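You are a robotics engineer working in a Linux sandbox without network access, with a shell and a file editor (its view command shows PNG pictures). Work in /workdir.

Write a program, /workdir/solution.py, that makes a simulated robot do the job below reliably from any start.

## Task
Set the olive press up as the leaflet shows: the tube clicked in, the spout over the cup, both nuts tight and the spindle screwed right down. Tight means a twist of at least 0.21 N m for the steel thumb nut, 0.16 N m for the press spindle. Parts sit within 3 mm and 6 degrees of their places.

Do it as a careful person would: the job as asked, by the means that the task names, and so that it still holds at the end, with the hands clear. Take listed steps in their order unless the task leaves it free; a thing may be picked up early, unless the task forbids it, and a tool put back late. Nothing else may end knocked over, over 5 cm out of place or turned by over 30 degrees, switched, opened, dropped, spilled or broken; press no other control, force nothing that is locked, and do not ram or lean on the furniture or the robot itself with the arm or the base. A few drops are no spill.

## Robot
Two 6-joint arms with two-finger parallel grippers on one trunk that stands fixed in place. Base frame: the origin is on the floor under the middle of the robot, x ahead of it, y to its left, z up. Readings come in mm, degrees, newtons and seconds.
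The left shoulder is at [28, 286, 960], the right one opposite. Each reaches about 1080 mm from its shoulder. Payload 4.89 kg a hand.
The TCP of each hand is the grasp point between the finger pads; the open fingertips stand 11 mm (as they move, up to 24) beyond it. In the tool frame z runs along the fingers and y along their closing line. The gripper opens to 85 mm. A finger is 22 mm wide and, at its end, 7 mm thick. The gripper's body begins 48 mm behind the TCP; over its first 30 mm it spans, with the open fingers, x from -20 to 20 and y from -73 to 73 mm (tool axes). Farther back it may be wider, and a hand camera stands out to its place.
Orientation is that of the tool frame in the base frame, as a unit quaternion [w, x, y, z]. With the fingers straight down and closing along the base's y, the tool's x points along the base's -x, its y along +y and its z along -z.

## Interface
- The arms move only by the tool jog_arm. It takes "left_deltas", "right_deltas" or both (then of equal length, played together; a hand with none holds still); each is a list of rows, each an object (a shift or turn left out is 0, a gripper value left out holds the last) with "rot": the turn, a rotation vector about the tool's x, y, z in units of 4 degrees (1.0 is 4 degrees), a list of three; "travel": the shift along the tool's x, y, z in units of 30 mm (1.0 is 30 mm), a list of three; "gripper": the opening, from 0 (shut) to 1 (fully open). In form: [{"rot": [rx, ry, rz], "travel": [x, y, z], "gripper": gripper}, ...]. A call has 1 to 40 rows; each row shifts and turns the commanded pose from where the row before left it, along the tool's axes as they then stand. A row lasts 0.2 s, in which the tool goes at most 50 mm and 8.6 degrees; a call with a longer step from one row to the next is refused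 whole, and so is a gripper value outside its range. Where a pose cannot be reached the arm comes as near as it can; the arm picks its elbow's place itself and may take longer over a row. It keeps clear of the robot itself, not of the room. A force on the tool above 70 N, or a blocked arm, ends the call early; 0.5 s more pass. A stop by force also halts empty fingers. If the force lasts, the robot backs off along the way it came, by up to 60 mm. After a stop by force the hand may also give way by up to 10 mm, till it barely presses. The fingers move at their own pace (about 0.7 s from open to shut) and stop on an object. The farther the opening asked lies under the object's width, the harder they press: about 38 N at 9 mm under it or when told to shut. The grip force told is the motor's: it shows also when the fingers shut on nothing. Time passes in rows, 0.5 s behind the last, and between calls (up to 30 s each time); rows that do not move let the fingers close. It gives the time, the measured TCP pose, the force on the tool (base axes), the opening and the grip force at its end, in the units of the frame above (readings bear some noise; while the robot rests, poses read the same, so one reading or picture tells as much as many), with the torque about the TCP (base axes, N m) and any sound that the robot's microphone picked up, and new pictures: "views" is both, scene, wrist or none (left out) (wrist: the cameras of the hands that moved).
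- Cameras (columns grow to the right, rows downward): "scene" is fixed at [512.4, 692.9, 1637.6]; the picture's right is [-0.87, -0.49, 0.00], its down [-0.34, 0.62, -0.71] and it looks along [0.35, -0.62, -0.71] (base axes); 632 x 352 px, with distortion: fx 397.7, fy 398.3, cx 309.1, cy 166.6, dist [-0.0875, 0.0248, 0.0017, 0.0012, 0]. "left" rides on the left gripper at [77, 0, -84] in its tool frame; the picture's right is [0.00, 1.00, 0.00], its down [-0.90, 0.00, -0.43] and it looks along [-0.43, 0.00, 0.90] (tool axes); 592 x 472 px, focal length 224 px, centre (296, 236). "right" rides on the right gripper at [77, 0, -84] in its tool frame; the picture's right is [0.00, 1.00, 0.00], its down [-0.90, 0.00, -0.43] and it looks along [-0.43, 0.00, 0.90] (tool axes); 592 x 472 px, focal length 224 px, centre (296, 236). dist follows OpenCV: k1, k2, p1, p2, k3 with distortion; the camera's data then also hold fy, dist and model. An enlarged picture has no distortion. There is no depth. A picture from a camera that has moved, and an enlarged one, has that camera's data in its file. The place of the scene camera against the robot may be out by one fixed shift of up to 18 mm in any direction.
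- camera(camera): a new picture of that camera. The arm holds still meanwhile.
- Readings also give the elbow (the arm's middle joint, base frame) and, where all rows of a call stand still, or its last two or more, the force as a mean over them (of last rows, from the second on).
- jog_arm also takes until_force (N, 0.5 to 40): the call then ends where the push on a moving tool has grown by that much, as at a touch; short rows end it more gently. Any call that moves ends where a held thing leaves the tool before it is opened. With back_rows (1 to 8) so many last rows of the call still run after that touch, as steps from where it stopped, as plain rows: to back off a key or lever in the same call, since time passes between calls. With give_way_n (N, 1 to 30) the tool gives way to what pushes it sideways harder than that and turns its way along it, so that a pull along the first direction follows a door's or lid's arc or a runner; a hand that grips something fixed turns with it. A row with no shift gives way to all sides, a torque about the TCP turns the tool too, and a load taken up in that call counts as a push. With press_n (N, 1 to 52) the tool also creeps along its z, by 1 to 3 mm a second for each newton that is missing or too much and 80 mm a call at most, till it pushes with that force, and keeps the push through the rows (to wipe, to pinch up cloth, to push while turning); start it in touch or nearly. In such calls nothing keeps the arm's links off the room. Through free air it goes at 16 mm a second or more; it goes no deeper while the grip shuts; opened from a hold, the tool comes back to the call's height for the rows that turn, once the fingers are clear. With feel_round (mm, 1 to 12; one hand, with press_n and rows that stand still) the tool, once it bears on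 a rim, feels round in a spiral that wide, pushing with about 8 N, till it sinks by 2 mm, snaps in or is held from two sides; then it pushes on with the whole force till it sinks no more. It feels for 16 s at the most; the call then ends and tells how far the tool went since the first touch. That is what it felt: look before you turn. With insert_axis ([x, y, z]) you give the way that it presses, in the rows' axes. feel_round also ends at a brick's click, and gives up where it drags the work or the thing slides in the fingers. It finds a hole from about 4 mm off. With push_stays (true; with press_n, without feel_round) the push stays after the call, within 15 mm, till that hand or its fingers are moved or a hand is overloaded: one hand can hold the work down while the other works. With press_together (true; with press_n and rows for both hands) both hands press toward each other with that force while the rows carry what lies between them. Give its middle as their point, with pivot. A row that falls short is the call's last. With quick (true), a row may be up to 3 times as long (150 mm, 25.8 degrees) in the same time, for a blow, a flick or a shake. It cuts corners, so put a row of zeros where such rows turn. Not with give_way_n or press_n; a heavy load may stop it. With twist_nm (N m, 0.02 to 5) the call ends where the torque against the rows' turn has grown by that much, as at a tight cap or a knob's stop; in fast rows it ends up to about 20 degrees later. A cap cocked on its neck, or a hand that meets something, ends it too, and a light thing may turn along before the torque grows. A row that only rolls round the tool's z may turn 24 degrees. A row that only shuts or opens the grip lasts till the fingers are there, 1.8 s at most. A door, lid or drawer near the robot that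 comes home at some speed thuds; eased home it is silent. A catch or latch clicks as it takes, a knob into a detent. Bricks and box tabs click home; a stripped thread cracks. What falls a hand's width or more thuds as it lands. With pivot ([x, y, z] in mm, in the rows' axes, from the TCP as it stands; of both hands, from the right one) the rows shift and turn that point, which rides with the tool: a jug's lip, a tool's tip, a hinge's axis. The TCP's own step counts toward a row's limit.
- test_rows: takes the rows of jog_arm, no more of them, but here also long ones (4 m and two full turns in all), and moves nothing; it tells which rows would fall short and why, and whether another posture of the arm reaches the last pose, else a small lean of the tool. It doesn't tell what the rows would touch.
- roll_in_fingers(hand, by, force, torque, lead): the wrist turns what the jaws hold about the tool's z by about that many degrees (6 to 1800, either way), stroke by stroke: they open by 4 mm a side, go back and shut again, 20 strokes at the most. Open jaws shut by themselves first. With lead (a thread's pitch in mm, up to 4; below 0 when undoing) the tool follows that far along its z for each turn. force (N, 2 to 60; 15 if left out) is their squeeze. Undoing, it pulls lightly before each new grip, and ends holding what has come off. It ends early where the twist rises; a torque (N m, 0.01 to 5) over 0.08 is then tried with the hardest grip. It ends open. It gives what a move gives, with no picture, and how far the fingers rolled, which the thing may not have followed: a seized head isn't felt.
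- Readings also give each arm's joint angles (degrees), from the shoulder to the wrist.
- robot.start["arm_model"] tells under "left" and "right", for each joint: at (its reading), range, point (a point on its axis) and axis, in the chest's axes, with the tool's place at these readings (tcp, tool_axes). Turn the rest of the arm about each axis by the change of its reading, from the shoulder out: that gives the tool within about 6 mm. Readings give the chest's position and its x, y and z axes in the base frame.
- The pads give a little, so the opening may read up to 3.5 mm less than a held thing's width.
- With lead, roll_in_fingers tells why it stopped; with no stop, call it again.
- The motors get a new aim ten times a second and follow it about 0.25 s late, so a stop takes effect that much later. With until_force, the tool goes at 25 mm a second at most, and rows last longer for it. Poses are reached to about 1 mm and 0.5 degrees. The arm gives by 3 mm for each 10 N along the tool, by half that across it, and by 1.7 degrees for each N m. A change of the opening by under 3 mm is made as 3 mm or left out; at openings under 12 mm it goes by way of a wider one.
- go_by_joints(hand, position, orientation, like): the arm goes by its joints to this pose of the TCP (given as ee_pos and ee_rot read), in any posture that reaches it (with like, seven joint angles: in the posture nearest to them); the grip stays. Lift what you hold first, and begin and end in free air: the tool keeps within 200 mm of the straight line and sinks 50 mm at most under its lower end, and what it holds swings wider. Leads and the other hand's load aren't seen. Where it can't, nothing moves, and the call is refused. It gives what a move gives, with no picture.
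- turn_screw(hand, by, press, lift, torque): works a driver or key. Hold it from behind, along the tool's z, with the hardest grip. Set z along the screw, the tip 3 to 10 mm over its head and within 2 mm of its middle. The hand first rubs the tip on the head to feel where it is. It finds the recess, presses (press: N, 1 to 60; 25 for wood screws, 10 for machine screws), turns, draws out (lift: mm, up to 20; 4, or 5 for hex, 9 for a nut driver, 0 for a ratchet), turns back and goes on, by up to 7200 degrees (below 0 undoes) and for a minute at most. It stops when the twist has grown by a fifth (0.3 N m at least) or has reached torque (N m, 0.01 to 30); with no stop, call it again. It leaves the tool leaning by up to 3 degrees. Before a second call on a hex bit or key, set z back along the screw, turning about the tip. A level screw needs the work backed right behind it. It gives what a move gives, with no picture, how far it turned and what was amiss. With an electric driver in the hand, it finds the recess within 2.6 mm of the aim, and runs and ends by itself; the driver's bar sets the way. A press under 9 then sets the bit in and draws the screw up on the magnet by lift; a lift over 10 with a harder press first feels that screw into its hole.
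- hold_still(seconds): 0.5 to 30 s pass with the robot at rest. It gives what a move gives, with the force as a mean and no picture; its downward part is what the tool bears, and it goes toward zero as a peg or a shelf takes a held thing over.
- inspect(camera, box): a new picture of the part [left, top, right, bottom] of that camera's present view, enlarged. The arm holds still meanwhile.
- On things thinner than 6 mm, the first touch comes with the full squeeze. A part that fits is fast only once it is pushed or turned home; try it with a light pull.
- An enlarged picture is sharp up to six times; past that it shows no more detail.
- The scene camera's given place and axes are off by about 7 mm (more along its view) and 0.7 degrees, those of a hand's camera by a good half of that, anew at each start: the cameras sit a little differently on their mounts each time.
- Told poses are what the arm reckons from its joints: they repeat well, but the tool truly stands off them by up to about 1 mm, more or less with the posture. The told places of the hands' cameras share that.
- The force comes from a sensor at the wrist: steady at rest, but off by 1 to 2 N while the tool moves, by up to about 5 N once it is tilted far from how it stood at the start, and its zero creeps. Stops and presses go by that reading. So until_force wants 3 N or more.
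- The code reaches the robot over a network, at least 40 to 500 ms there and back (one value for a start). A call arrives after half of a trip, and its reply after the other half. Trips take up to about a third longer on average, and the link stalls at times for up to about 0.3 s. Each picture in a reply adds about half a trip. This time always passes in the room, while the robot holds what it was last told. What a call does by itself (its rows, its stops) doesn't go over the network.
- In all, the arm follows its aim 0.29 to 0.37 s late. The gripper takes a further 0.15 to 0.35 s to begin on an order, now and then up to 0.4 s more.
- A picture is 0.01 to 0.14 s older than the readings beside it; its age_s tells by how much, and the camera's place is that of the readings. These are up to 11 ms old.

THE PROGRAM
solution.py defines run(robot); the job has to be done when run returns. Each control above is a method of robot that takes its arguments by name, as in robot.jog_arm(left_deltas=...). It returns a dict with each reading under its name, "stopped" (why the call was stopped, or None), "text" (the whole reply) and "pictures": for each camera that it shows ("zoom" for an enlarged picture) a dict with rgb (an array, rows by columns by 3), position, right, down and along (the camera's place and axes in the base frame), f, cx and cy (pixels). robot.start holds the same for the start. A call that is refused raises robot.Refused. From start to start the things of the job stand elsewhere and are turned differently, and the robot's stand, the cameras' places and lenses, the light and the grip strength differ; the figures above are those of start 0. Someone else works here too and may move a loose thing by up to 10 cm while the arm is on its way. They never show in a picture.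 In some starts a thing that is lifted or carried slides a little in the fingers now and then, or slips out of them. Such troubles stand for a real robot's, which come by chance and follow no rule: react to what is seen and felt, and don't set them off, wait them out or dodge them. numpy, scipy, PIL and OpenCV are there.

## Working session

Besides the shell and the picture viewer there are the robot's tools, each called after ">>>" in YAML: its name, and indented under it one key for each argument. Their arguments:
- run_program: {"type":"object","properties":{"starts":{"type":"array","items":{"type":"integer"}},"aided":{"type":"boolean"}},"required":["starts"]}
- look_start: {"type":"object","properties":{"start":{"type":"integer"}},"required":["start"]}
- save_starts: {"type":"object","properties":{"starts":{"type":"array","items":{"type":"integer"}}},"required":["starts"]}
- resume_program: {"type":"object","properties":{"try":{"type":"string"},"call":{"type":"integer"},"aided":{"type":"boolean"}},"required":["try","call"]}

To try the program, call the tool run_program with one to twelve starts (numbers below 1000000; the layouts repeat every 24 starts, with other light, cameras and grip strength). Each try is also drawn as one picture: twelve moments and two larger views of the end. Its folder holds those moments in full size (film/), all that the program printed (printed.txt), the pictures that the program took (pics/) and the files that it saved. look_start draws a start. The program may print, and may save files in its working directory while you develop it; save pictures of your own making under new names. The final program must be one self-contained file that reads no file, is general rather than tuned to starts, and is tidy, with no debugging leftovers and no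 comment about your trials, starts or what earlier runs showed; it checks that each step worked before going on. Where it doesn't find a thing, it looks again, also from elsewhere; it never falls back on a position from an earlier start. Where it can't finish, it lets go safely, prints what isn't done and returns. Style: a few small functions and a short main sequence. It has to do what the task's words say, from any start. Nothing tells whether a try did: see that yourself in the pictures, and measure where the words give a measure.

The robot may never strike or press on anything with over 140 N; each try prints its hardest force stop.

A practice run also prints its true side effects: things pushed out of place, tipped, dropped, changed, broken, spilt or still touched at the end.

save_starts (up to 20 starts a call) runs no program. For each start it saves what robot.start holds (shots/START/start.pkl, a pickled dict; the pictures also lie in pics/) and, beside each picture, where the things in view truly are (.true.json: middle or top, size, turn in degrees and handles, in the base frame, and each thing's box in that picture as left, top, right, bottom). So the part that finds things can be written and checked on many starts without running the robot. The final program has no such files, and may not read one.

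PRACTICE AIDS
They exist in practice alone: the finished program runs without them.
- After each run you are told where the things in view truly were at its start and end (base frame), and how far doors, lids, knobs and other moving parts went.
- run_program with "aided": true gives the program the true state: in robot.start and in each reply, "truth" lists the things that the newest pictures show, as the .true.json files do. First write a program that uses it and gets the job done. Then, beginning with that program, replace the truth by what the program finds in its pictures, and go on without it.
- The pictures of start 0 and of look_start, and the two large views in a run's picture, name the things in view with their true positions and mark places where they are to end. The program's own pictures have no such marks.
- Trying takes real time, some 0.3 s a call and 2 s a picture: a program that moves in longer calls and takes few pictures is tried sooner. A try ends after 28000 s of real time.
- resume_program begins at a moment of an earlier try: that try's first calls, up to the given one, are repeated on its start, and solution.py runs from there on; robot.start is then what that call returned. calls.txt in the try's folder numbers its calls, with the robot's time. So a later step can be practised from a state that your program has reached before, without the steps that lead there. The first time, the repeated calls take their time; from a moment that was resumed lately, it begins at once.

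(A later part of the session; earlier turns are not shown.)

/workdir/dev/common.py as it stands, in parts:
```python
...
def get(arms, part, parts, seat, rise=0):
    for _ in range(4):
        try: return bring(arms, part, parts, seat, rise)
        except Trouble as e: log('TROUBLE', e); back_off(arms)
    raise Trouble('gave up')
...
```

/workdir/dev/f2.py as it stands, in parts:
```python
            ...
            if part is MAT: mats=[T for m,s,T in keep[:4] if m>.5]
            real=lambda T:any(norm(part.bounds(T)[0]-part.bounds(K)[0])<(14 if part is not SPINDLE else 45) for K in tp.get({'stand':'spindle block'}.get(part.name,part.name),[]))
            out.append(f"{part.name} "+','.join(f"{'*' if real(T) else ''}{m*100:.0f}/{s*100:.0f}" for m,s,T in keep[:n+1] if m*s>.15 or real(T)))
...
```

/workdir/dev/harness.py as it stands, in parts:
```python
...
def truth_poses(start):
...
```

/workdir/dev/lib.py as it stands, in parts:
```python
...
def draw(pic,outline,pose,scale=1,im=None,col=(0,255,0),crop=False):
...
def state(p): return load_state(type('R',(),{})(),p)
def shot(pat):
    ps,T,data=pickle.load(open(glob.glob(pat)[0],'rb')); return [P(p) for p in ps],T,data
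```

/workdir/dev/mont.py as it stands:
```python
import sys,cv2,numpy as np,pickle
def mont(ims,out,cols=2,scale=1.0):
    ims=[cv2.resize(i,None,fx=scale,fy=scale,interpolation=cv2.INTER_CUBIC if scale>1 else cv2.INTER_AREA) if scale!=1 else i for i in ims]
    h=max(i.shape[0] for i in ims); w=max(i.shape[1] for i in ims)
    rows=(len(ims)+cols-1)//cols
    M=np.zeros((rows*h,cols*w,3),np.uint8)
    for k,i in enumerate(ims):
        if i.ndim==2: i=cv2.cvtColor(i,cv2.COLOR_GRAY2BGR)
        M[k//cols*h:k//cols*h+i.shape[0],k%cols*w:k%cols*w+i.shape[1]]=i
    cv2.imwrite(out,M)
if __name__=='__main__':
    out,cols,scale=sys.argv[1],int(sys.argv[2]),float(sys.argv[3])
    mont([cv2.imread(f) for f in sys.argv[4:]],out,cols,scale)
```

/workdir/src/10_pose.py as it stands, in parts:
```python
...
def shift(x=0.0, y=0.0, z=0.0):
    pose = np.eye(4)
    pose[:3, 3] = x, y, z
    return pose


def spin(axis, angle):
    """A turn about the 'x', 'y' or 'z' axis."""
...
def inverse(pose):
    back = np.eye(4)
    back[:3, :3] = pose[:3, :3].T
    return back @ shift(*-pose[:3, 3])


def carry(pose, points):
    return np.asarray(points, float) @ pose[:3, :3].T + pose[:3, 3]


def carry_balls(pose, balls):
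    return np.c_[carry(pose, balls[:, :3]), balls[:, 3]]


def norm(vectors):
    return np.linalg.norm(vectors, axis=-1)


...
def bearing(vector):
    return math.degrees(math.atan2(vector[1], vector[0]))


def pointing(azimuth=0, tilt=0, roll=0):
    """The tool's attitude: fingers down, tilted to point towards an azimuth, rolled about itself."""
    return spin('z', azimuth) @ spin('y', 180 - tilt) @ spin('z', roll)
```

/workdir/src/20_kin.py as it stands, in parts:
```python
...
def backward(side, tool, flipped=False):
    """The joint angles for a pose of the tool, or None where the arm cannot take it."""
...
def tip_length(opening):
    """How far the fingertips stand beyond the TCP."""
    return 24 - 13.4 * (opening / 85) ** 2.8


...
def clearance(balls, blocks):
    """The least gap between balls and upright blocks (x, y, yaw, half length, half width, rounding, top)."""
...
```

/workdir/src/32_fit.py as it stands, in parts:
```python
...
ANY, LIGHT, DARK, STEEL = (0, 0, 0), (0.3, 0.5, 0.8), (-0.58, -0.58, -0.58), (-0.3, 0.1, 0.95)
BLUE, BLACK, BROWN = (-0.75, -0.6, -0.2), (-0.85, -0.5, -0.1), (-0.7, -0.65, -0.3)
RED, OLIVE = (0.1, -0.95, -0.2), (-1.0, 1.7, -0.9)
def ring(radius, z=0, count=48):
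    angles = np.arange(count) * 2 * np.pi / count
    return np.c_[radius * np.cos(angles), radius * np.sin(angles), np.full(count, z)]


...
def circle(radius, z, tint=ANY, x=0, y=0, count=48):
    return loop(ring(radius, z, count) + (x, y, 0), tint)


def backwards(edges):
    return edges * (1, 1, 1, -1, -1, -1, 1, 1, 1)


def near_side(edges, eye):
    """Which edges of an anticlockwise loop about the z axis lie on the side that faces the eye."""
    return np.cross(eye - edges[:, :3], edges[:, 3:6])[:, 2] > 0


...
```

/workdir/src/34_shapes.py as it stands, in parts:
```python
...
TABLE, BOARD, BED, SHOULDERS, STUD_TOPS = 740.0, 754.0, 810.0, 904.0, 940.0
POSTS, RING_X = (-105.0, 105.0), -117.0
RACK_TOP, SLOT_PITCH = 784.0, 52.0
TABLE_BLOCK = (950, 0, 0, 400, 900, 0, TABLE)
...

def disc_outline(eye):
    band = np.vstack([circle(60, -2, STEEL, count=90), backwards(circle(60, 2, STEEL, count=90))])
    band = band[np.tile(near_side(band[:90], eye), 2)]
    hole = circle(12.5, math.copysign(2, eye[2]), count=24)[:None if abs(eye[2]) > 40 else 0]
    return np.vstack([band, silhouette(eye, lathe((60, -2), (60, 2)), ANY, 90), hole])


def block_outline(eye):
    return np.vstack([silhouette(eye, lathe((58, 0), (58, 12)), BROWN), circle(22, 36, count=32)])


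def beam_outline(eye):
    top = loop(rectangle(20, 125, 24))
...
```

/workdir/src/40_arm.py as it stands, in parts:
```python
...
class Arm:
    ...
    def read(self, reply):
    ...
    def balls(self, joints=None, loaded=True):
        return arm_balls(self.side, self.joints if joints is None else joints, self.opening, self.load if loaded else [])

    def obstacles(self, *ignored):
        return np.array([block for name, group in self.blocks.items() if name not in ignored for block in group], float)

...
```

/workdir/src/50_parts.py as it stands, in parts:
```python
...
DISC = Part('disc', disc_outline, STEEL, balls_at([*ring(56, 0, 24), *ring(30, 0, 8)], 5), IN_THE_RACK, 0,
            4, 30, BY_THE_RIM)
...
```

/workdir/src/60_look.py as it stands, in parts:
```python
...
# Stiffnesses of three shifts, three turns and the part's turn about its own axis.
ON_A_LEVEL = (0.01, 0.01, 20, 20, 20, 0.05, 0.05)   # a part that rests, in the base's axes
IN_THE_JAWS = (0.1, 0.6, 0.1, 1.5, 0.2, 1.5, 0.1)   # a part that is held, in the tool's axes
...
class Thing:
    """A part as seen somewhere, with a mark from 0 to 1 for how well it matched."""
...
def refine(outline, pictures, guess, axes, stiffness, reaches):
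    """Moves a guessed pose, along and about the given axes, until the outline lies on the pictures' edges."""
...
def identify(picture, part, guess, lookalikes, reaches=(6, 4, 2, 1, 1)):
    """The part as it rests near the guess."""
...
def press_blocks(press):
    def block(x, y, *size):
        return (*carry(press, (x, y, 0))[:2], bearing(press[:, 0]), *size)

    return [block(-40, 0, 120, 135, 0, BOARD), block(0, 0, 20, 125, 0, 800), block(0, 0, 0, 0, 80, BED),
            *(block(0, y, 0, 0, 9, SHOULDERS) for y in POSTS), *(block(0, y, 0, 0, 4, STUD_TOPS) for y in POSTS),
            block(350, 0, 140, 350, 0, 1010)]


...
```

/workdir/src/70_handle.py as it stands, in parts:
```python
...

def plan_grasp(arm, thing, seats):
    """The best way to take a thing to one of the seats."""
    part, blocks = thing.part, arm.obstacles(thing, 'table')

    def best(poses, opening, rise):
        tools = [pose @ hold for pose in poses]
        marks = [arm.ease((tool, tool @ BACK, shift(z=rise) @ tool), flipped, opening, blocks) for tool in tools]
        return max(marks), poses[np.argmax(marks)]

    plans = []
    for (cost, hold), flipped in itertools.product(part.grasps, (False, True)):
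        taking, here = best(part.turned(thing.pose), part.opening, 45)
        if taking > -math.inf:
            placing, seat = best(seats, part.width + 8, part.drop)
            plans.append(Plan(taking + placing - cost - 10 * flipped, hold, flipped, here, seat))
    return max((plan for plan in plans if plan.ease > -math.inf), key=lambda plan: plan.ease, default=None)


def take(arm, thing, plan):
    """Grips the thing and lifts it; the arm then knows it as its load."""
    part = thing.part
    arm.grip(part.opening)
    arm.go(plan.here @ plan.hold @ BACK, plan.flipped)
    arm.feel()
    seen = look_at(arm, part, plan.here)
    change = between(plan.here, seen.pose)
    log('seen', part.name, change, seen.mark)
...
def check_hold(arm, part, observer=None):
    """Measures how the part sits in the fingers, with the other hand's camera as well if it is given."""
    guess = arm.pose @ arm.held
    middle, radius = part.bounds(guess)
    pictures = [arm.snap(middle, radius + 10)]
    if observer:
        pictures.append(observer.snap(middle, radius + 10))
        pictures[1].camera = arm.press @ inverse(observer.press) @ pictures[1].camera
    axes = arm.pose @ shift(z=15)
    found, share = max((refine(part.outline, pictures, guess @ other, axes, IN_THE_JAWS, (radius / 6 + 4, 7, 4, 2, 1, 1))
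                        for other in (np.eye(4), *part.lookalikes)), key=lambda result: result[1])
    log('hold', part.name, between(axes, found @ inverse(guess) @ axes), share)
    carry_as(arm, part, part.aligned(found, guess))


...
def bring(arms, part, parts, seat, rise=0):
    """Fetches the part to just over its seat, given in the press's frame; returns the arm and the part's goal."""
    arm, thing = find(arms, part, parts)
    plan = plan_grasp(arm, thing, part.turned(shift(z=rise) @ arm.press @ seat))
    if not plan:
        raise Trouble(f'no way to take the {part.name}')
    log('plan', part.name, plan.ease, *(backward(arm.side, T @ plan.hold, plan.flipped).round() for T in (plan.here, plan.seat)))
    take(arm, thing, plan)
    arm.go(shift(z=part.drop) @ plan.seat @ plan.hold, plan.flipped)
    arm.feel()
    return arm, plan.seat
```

View /tmp/o.jpg

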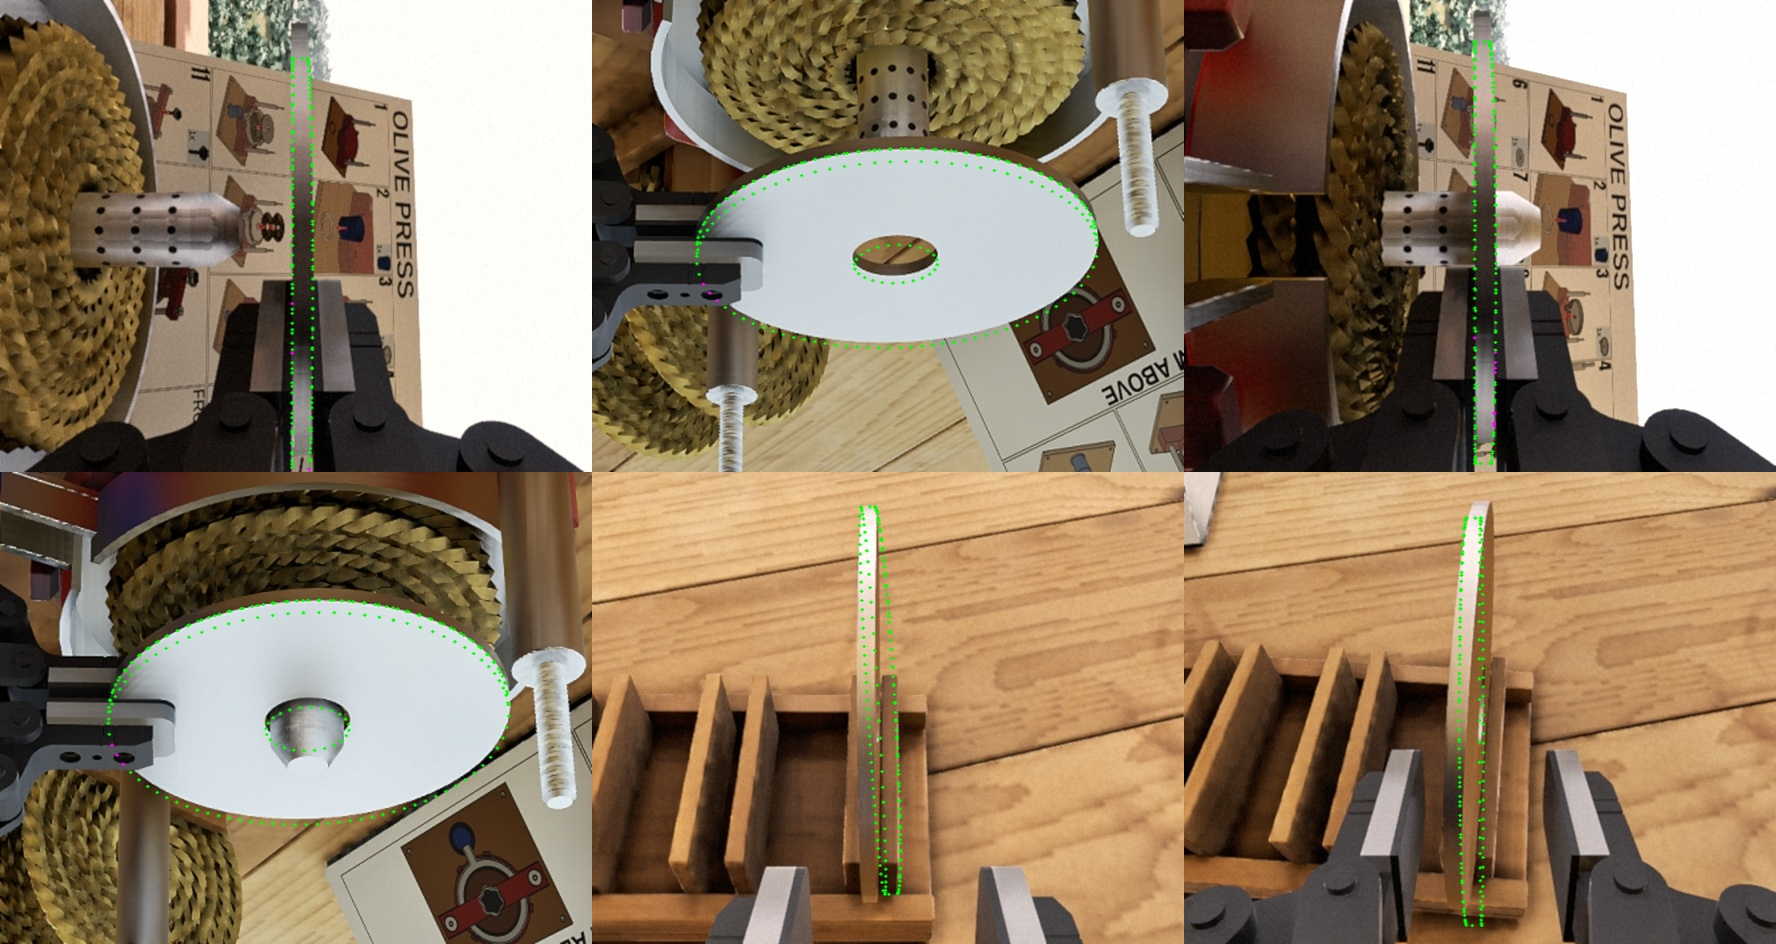

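```bash
cd /workdir && python3 - <<'E'
s=open('src/34_shapes.py').read()
a=s.index("def disc_outline"); b=s.index("def block_outline")
s=s[:a]+'''def disc_outline(eye):
    """Its rim, which is all that stands out while it is on edge."""
    rim = np.vstack([circle(60, -2, STEEL, count=120), backwards(circle(60, 2, STEEL, count=120))])
    return rim[np.tile(near_side(rim[:120], eye), 2)]


def disc_face(eye):
    face = math.copysign(2, eye[2])
    return np.vstack([circle(60, face, count=90), circle(12.5, face, count=30)]) if abs(eye[2]) > 40 else disc_outline(eye)


'''+s[b:]
open('src/34_shapes.py','w').write(s)
s=open('src/60_look.py').read()
s=s.replace("ON_A_LEVEL = (0.01, 0.01, 20, 20, 20, 0.05, 0.05)","ON_A_LEVEL = (0.2, 0.2, 20, 20, 20, 0.1, 0.05)  ")
open('src/60_look.py','w').write(s)
E
cat > /tmp/a.py <<'E'
exec(open('/workdir/dev/lib.py').read())
ims=[]
for f in sorted(glob.glob('runs/021_start0/f*hold_disc.pkl')):
    ps,T,(g,tool)=shot(f); axes=tool@shift(z=15); part=DISC
    r,sh=refine(disc_face,ps,g,axes,IN_THE_JAWS,(14,7,4,2,1,1)); ims+=[draw(p,disc_face,r) for p in ps[1:]]; print(r[:3,3],(r-g)[:3,3],sh)
for f in sorted(glob.glob('runs/021_start0/f02*look_disc.pkl')):
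    ps,T,g=shot(f); p=ps[0]; t=identify(p,DISC,g,()); ims.append(draw(p,disc_outline,t.pose)); print(t.pose[:3,3],bearing(t.pose[:,2]),t.mark)
mont(ims,'/tmp/o.jpg',3,.8)
E
python3 /tmp/a.py; python3 dev/f2.py 0 8 | grep -o 'disc [^;]*'
```

```text
[870.61 -54.82 894.64] [ 0.39 -2.72  0.47] 0.8186274509803921
[869.07 -51.15 860.49] [-0.45  0.85  0.71] 0.801980198019802
[ 872.51 -455.24  806.  ] -105.72368131776378 0.3991905
[ 873.75 -452.23  806.  ] -101.12955406948839 0.15801701
[ 870.91 -450.28  806.  ] -102.43396922467745 0.30335048
disc *39/94
disc *59/63
disc *68/69
disc *66/82
disc *64/83
disc *65/74
disc *36/56
disc *63/80
```

```bash
cd /workdir && python3 /tmp/a.py >/dev/null; cp /tmp/o.jpg /tmp/o2.jpg
```

```text
(no output)
```

View /tmp/o2.jpg

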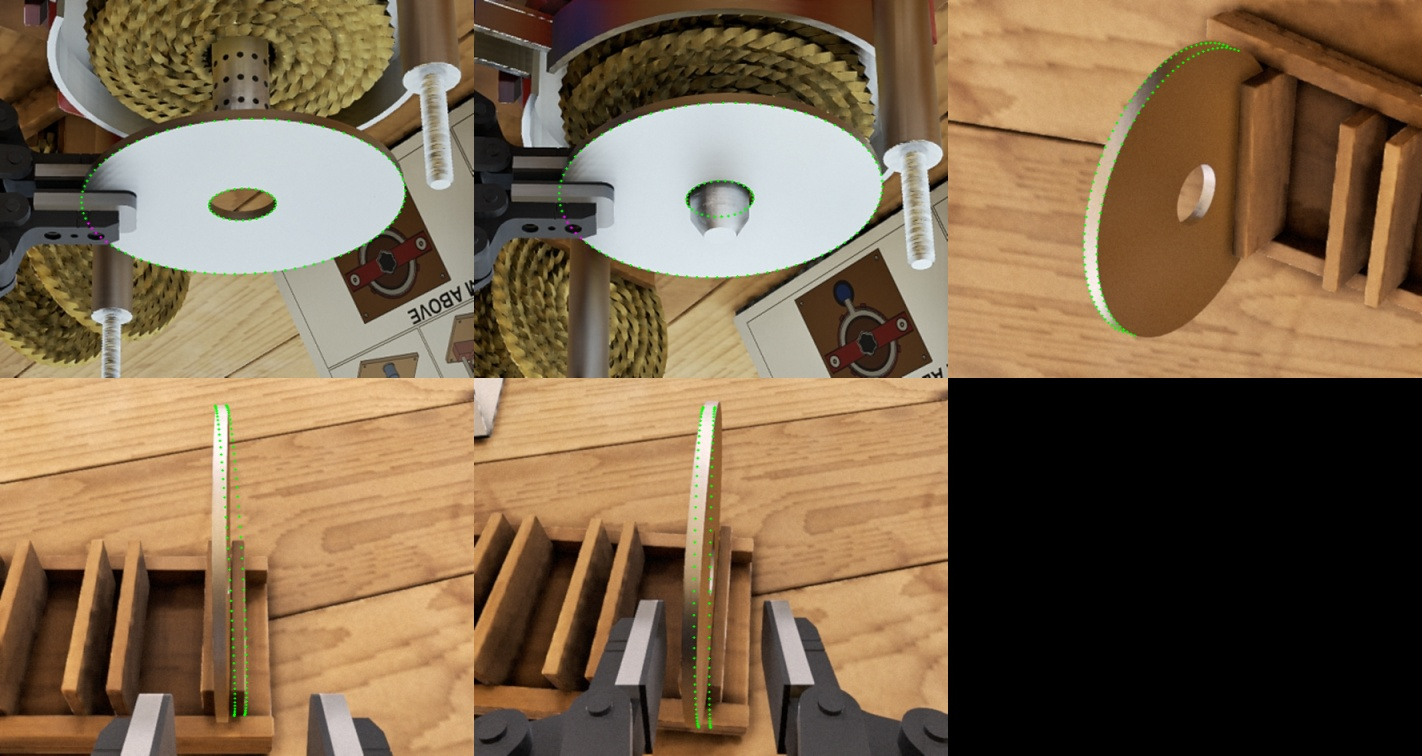

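```bash
cd /workdir && cat > src/50_parts.py <<'E'
# ---------------------------------------------------------------- the parts

def balls_at(points, radius):
    return np.c_[points, np.full(len(points), radius)]


def grasp(fingertips, width, azimuth=0, tilt=0, roll=0):
    """The tool's pose in a part's frame, with the shut fingers ending at the given point."""
    return shift(*fingertips) @ pointing(azimuth, tilt, roll) @ shift(z=-tip_length(width))


@dataclasses.dataclass(eq=False)
class Part:
    name: str
    outline: object
    tint: tuple             # of its top
    balls: np.ndarray       # cover it
    rests: list             # (pose on the table with its top over the origin, yaws to try)
    width: float = 0        # between the fingers
    opening: float = 0      # of the fingers on their way to it
    grasps: list = ()       # (cost, pose of the tool in the part's frame)
    makeshifts: list = ()   # grasps that will only do to shift it on the table
    symmetry: int = 0       # the least turn about its axis that leaves it as it was; 0 if it is round
    drop: float = 35        # how far it goes straight down into its place
    lookalikes: list = ()   # poses in its own frame that it is easily mistaken for
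    held_outline: object = None

    def turned(self, pose):
        """Poses that are all as good as this one."""
        return [pose @ spin('z', angle) @ spin('x', flip) for angle in range(0, 360, self.symmetry or 10)
                for flip in ((0, 180) if self.rests is IN_THE_RACK else (0,))]

    def aligned(self, pose, model):
        """The pose, turned about its axis as near to the model as makes no difference."""
        angle = bearing((inverse(pose) @ model)[:, 0])
        return pose @ spin('z', self.symmetry * round(angle / self.symmetry) if self.symmetry else angle)

    def blocks(self, pose):
        return [(x, y, 0, 0, 0, r, z + r) for x, y, z, r in carry_balls(pose, self.balls)]

    def bounds(self, pose):
        """The middle and the radius of a ball about it."""
        middle = (self.balls[:, :3].min(axis=0) + self.balls[:, :3].max(axis=0)) / 2
        return carry(pose, middle), np.max(norm(self.balls[:, :3] - middle) + self.balls[:, 3])


PRESS_BALLS = np.vstack([balls_at([(0, y, z) for y in POSTS for z in range(810, 950, 15)], 14), (0, 0, 790, 90)])
UPRIGHT = [(np.eye(4), [0])]
IN_THE_RACK = [(shift(z=67) @ spin('y', -90), range(0, 180, 5))]
BY_THE_RIM = [(0, grasp((-40, 0, 0), 10, 0, 90, roll)) for roll in (90, -90)]

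BED_PLATE = Part('press', bed_outline, RED, np.array([(0, 0, BED - 80, 80)]), [(shift(z=-TABLE), range(-20, 21, 4))])
STAND = Part('stand', stand_outline, DARK, balls_at([(x, y, 15) for x in (-16, 16) for y in (-16, 16)], 15), UPRIGHT)
CUP = Part('cup', cup_outline, BLUE, np.array([(0, 0, 20, 28)]), UPRIGHT, width=54, opening=78, drop=45,
           grasps=[(tilt / 5, grasp((0, 0, 26), 54, 0, tilt)) for tilt in (0, 12, 25)])
PAN = Part('pan', pan_outline, STEEL, balls_at([*ring(64, 12, 16), (-92, 0, 10)], 13), [(np.eye(4), range(0, 360, 5))],
           width=3, opening=26, symmetry=360, lookalikes=[spin('z', angle) for angle in (-9, -4.5, 4.5, 9)],
           grasps=[(abs(tilt) / 3, spin('z', 180 - angle) @ grasp((73.5, 0, 8 + abs(tilt) / 6), 3, 90, tilt, roll))
                   for angle in (40, 50, 60) for tilt in (0, -20, 20) for roll in (0, 180)])
TUBE = Part('tube', tube_outline, STEEL, balls_at([(0, 0, z) for z in (11, 31, 51)], 12),
            [(shift(-31, 0, 11) @ spin('y', 90), range(0, 360, 10))], width=22, opening=50,
            lookalikes=[shift(z=62) @ spin('x', 180)],
            grasps=[(0, grasp((9 - 11 * math.cos(math.radians(tilt)), 0, 42), 22, 0, tilt, roll))
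                    for tilt, roll in ((45, 0), (55, 0), (62, 180), (70, 180))])
MAT = Part('mat', mat_outline, OLIVE, balls_at([*ring(54, 0, 24), *ring(30, 0, 8)], 7), IN_THE_RACK,
           width=10, opening=34, grasps=BY_THE_RIM)
DISC = Part('disc', disc_outline, STEEL, balls_at([*ring(56, 0, 24), *ring(30, 0, 8)], 5), IN_THE_RACK,
            width=4, opening=30, grasps=BY_THE_RIM, lookalikes=[shift(z=-4), shift(z=4)], held_outline=disc_face)
BLOCK = Part('block', block_outline, BROWN, np.vstack([balls_at(ring(50, 6, 20), 9), (0, 0, 15, 23)]), UPRIGHT,
             width=46, opening=72, grasps=[(tilt / 5, grasp((0, 0, 18 + tilt / 6), 46, 0, tilt)) for tilt in (0, 15, 30)])
BEAM = Part('beam', beam_outline, RED, balls_at([(x, y, 12) for x in (-9, 9) for y in range(-114, 115, 19)], 13),
            [(np.eye(4), range(0, 180, 3))], width=40, opening=56, symmetry=180, drop=50,
            grasps=[(tilt / 8, grasp((0, tilt / 6, 4 + tilt / 7), 40, 90, tilt, roll))
                    for tilt, roll in ((15, 0), (30, 0), (45, 0), (30, 180), (45, 180))],
            makeshifts=[(abs(lean), shift(z=4 + abs(lean) / 2 + tilt / 7) @ spin('y', lean) @ grasp((0, 0, 0), 40, 90, tilt))
                        for lean in (0, -8, 8, -15, 15, -21, 21) for tilt in (0, 25)])
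NUT = Part('nut', nut_outline, STEEL, balls_at(ring(7, 8, 6), 9), UPRIGHT, width=30, opening=50, drop=25,
           grasps=[(tilt / 8, grasp((tilt / 15, 0, 3 + tilt / 7), 30, 0, tilt)) for tilt in (20, 30, 40)])
SPINDLE = Part('spindle', spindle_outline, BLACK,
               np.vstack([balls_at(ring(18, 64, 6), 10), balls_at([(0, 0, z) for z in (8, 24, 40)], 9)]),
               [(shift(z=3), range(0, 60, 10)), (shift(-55, 0, 8) @ spin('y', 74), range(0, 360, 8))],
               width=48, opening=72, symmetry=60, lookalikes=[spin('z', angle) for angle in (20, 40)],
               grasps=[(tilt / 10, shift(z=64) @ pointing(0, tilt, roll) @ shift(z=14 - tip_length(48)))
                       for tilt in (28, 40, 55, 70, 85) for roll in (0, 180)])


E
python3 - <<'E'
s=open('src/60_look.py').read()
s=s.replace("block(350, 0, 140, 350, 0, 1010)]","block(330, 0, 150, 250, 0, 800), block(350, 0, 130, 250, 0, 1010)]")
open('src/60_look.py','w').write(s)
s=open('src/70_handle.py').read()
s=s.replace('''def plan_grasp(arm, thing, seats):
    """The best way to take a thing to one of the seats."""''','''def plan_grasp(arm, thing, seats, grasps):
    """The best way to take a thing to one of the seats, or None."""''')
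s=s.replace("itertools.product(part.grasps, (False, True))","itertools.product(grasps, (False, True))")
s=s.replace("refine(part.outline, pictures, guess @ other","refine(part.held_outline or part.outline, pictures, guess @ other")
s=s.replace("part.turned(shift(z=rise) @ arm.press @ seat))","part.turned(shift(z=rise) @ arm.press @ seat), part.grasps)")
s=s.replace('''def take(arm, thing, plan):''','''def plan_shift(arm, thing, seats):
    """A way to shift a thing to a free spot of the table from which it can be taken to one of the seats, or None."""
    part, blocks = thing.part, arm.obstacles(thing, 'table')
    lying = shift(*-part.bounds(thing.pose)[0][:2]) @ thing.pose
    spots = [shift(x, arm.outwards * y) @ spin('z', yaw) @ lying
             for x in (800, 730) for y in (400, 320, 480) for yaw in (0, 45, -45, 90, -90, 135, -135, 180)]
    for spot in spots:
        if clearance(carry_balls(spot, part.balls), blocks) > 40:
            plan = plan_grasp(arm, thing, part.turned(spot), [*part.grasps, *part.makeshifts])
            if plan and plan_grasp(arm, dataclasses.replace(thing, pose=spot), seats, part.grasps):
                return plan
    return None


def take(arm, thing, plan):''')
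open('src/70_handle.py','w').write(s)
E
cat > dev/g2.py <<'E'
exec(open('/workdir/dev/lib.py').read())
import time
Y0={0:-50,1:-50,2:50,3:-50,4:0,5:0,6:0,7:-50,8:-50,9:-50,10:-100,11:0,12:0,13:-50,14:50,15:0,16:0,17:0,18:0,19:-100,20:-50,21:-50,22:-50,23:50}
order=['cup','pan','tube','mat','disc','block','beam','nut','spindle','spindle block']
seat=dict(cup=[shift(RING_X,0,BOARD)],pan=[shift(z=BED)],tube=[shift(z=814)],mat=[shift(z=860),shift(z=873)],disc=[shift(z=860)],block=[shift(z=858)],beam=[shift(z=904)],nut=[shift(0,-105,938),shift(0,105,938)],spindle=[shift(z=925)])
for s in range(24):
    tp=truth_poses(s); press=shift(870,Y0[s]); out=[]
    L,R,_=state('runs/014_start0/state_cal.pkl')
    for name in sys.argv[1:]:
        part=globals()[name.upper()]; A=L if name in('cup','pan','tube','beam') else R
        A.blocks.clear(); A.blocks.update(table=[TABLE_BLOCK],press=press_blocks(press))
        things=[Thing(STAND if n=='spindle block' else globals()[n.upper()],T,1) for n in order[order.index(name):] for T in tp.get(n,[])]
        A.blocks.update({t:t.part.blocks(t.pose) for t in things})
        A.blocks['rack']=[(*T[:2,3],bearing(T[:,2]),26,52,0,RACK_TOP) for T in tp['mat']+tp['disc']]
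        for n in order[:order.index(name)]:
            if n!='nut': A.blocks[n]=globals()[n.upper()].blocks(press@(seat[n][0] if n not in('mat','disc') else shift(z=830)))
        for k,t in enumerate(t for t in things if t.part is part):
            for S in seat[name]:
                seats=part.turned(press@S); p=plan_grasp(A,t,seats,part.grasps); tag=''
                if not p: p=plan_shift(A,t,seats); tag='SHIFT '
                ix=p and [i for i,(c,h) in enumerate([*part.grasps,*part.makeshifts]) if h is p.hold][0]
                out.append(f"{name} {tag}"+(f"{p.ease:.0f} g{ix}{'F'*p.flipped} el{backward(A.side,p.here@p.hold,p.flipped)[2]:.0f}/{backward(A.side,p.seat@p.hold,p.flipped)[2]:.0f}" if p else 'NONE'))
    print(s,'; '.join(out))
E
grep -c . tab.txt; python3 dev/g2.py beam spindle nut
```

```text
347
0 beam SHIFT 86 g12 el31/97; spindle 108 g0 el110/58; nut 100 g0 el122/65; nut 99 g1 el127/53; nut 96 g0 el90/65; nut 94 g1 el92/53
1 beam 90 g1 el59/31; spindle SHIFT NONE; nut 100 g0 el118/65; nut 99 g1 el123/53; nut 100 g0 el104/65; nut 99 g1 el110/53
2 beam SHIFT 93 g7 el32/87; spindle 101 g2 el120/54; nut 100 g0 el120/56; nut 97 g2 el129/47; nut 100 g0 el97/56; nut 96 g2 el102/47
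3 beam 85 g1 el38/31; spindle SHIFT NONE; nut 100 g0 el114/65; nut 99 g1 el120/53; nut 100 g0 el96/65; nut 99 g1 el102/53
4 beam SHIFT 79 g15 el27/98; spindle SHIFT NONE; nut 100 g0 el122/61; nut 98 g1 el128/45; nut 99 g0 el120/61; nut 97 g1 el127/45
5 beam 86 g1 el42/39; spindle SHIFT NONE; nut 100 g0 el122/61; nut 99 g1 el127/45; nut 100 g0 el97/61; nut 99 g1 el103/45
6 beam 92 g1 el54/39; spindle SHIFT NONE; nut 98 g0 el104/61; nut 96 g1 el110/45; nut 91 g0 el60/61; nut 87 g1 el94/45
7 beam SHIFT 83 g16 el46/103; spindle SHIFT NONE; nut 100 g0 el118/65; nut 98 g1 el123/53; nut 100 g0 el95/65; nut 99 g1 el101/53
8 beam SHIFT NONE; spindle SHIFT NONE; nut 100 g0 el115/65; nut 99 g1 el121/53; nut 96 g0 el91/65; nut 93 g0 el91/38
9 beam 87 g1 el42/31; spindle SHIFT NONE; nut 100 g0 el120/65; nut 99 g1 el125/53; nut 94 g0 el89/65; nut 92 g1 el88/53
10 beam 73 g4 el37/35; spindle 108 g0 el102/64; nut 100 g0 el120/69; nut 100 g0 el120/47; nut 100 g0 el99/69; nut 100 g0 el99/47
11 beam 86 g1 el38/39; spindle SHIFT NONE; nut 100 g0 el122/61; nut 98 g1 el127/45; nut 100 g0 el110/61; nut 98 g1 el115/45
12 beam 89 g1 el52/39; spindle SHIFT NONE; nut 94 g0 el117/61; nut 93 g1 el122/45; nut 97 g0 el109/61; nut 95 g1 el111/45
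13 beam 87 g1 el61/31; spindle SHIFT NONE; nut 100 g0 el111/65; nut 99 g1 el117/53; nut 100 g0 el97/65; nut 99 g1 el104/53
14 beam 94 g1 el49/45; spindle SHIFT NONE; nut 100 g0 el121/56; nut 97 g2 el130/47; nut 100 g0 el90/56; nut 97 g2 el100/47
15 beam 90 g1 el70/39; spindle SHIFT NONE; nut 100 g0 el116/61; nut 99 g1 el121/45; nut 100 g0 el93/61; nut 99 g1 el99/45
16 beam 90 g1 el47/39; spindle SHIFT NONE; nut 100 g0 el122/61; nut 99 g1 el127/45; nut 100 g0 el96/61; nut 99 g1 el102/45
17 beam SHIFT 84 g11 el25/93; spindle SHIFT NONE; nut 100 g0 el121/61; nut 99 g1 el126/45; nut 97 g0 el91/61; nut 92 g1 el96/45
18 beam 89 g1 el51/39; spindle SHIFT NONE; nut 100 g0 el114/61; nut 99 g1 el119/45; nut 100 g0 el88/61; nut 99 g1 el95/45
19 beam 74 g4 el42/35; spindle 109 g0 el104/64; nut 100 g0 el118/69; nut 100 g0 el118/47; nut 100 g0 el95/69; nut 100 g0 el95/47
20 beam SHIFT 85 g10 el17/67; spindle SHIFT NONE; nut 100 g0 el115/65; nut 99 g1 el120/53; nut 100 g0 el90/65; nut 99 g1 el96/53
21 beam 86 g1 el57/31; spindle SHIFT NONE; nut 100 g0 el122/65; nut 99 g1 el128/53; nut 100 g0 el91/65; nut 99 g1 el97/53
22 beam 85 g1 el43/31; spindle SHIFT NONE; nut 99 g0 el119/65; nut 97 g1 el123/53; nut 96 g0 el105/65; nut 94 g0 el105/38
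23 beam SHIFT 70 g15 el42/98; spindle SHIFT NONE; nut 99 g0 el114/56; nut 96 g2 el121/47; nut 92 g0 el91/56; nut 88 g2 el93/47
```

```bash
cd /workdir && ls -la && cat mk.sh && wc -l src/*.py dev/*.py
```

```text
total 136
drwxr-xr-x  9 agent agent  4096 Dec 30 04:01 .
drwxr-xr-x 22 root  root   4096 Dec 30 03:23 ..
drwxr-xr-x  2 agent agent  4096 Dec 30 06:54 __pycache__
drwxr-xr-x  2 agent agent  4096 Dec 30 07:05 dev
-rw-r--r--  1 agent agent  1990 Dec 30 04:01 log.txt
-rwxr-xr-x  1 agent agent    92 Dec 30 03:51 mk.sh
drwxr-xr-x  2 agent agent  4096 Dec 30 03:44 pics
drwxr-xr-x 36 agent agent  4096 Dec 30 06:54 runs
drwxr-xr-x 26 agent agent  4096 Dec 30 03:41 shots
-rw-r--r--  1 agent agent 52983 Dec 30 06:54 solution.py
drwxr-xr-x  2 agent agent  4096 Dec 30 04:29 src
drwxr-xr-x  3 agent agent  4096 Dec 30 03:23 start0
-rw-r--r--  1 agent agent   713 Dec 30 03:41 tab.py
-rw-r--r--  1 agent agent 30586 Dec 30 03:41 tab.txt
#!/bin/bash
cd /workdir; cat src/*.py "$@" > solution.py; python3 -m py_compile solution.py
   20 src/00_head.py
   61 src/10_pose.py
   79 src/20_kin.py
   37 src/30_pic.py
  111 src/32_fit.py
   85 src/34_shapes.py
   74 src/36_find.py
  166 src/40_arm.py
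   86 src/50_parts.py
  156 src/60_look.py
  124 src/70_handle.py
   98 dev/base.py
   36 dev/c1.py
   13 dev/c2.py
   13 dev/common.py
   40 dev/e1.py
   17 dev/f1.py
   30 dev/f2.py
   14 dev/f3.py
   43 dev/f4.py
   17 dev/g1.py
   23 dev/g2.py
   91 dev/harness.py
   25 dev/lib.py
   38 dev/mock.py
   13 dev/mont.py
   26 dev/s1.py
   34 dev/s2.py
   18 dev/t1.py
   18 dev/t2.py
   30 dev/t3.py
   17 dev/t4.py
   25 dev/t5.py
   34 dev/t6.py
   18 dev/t7.py
 1730 total
```

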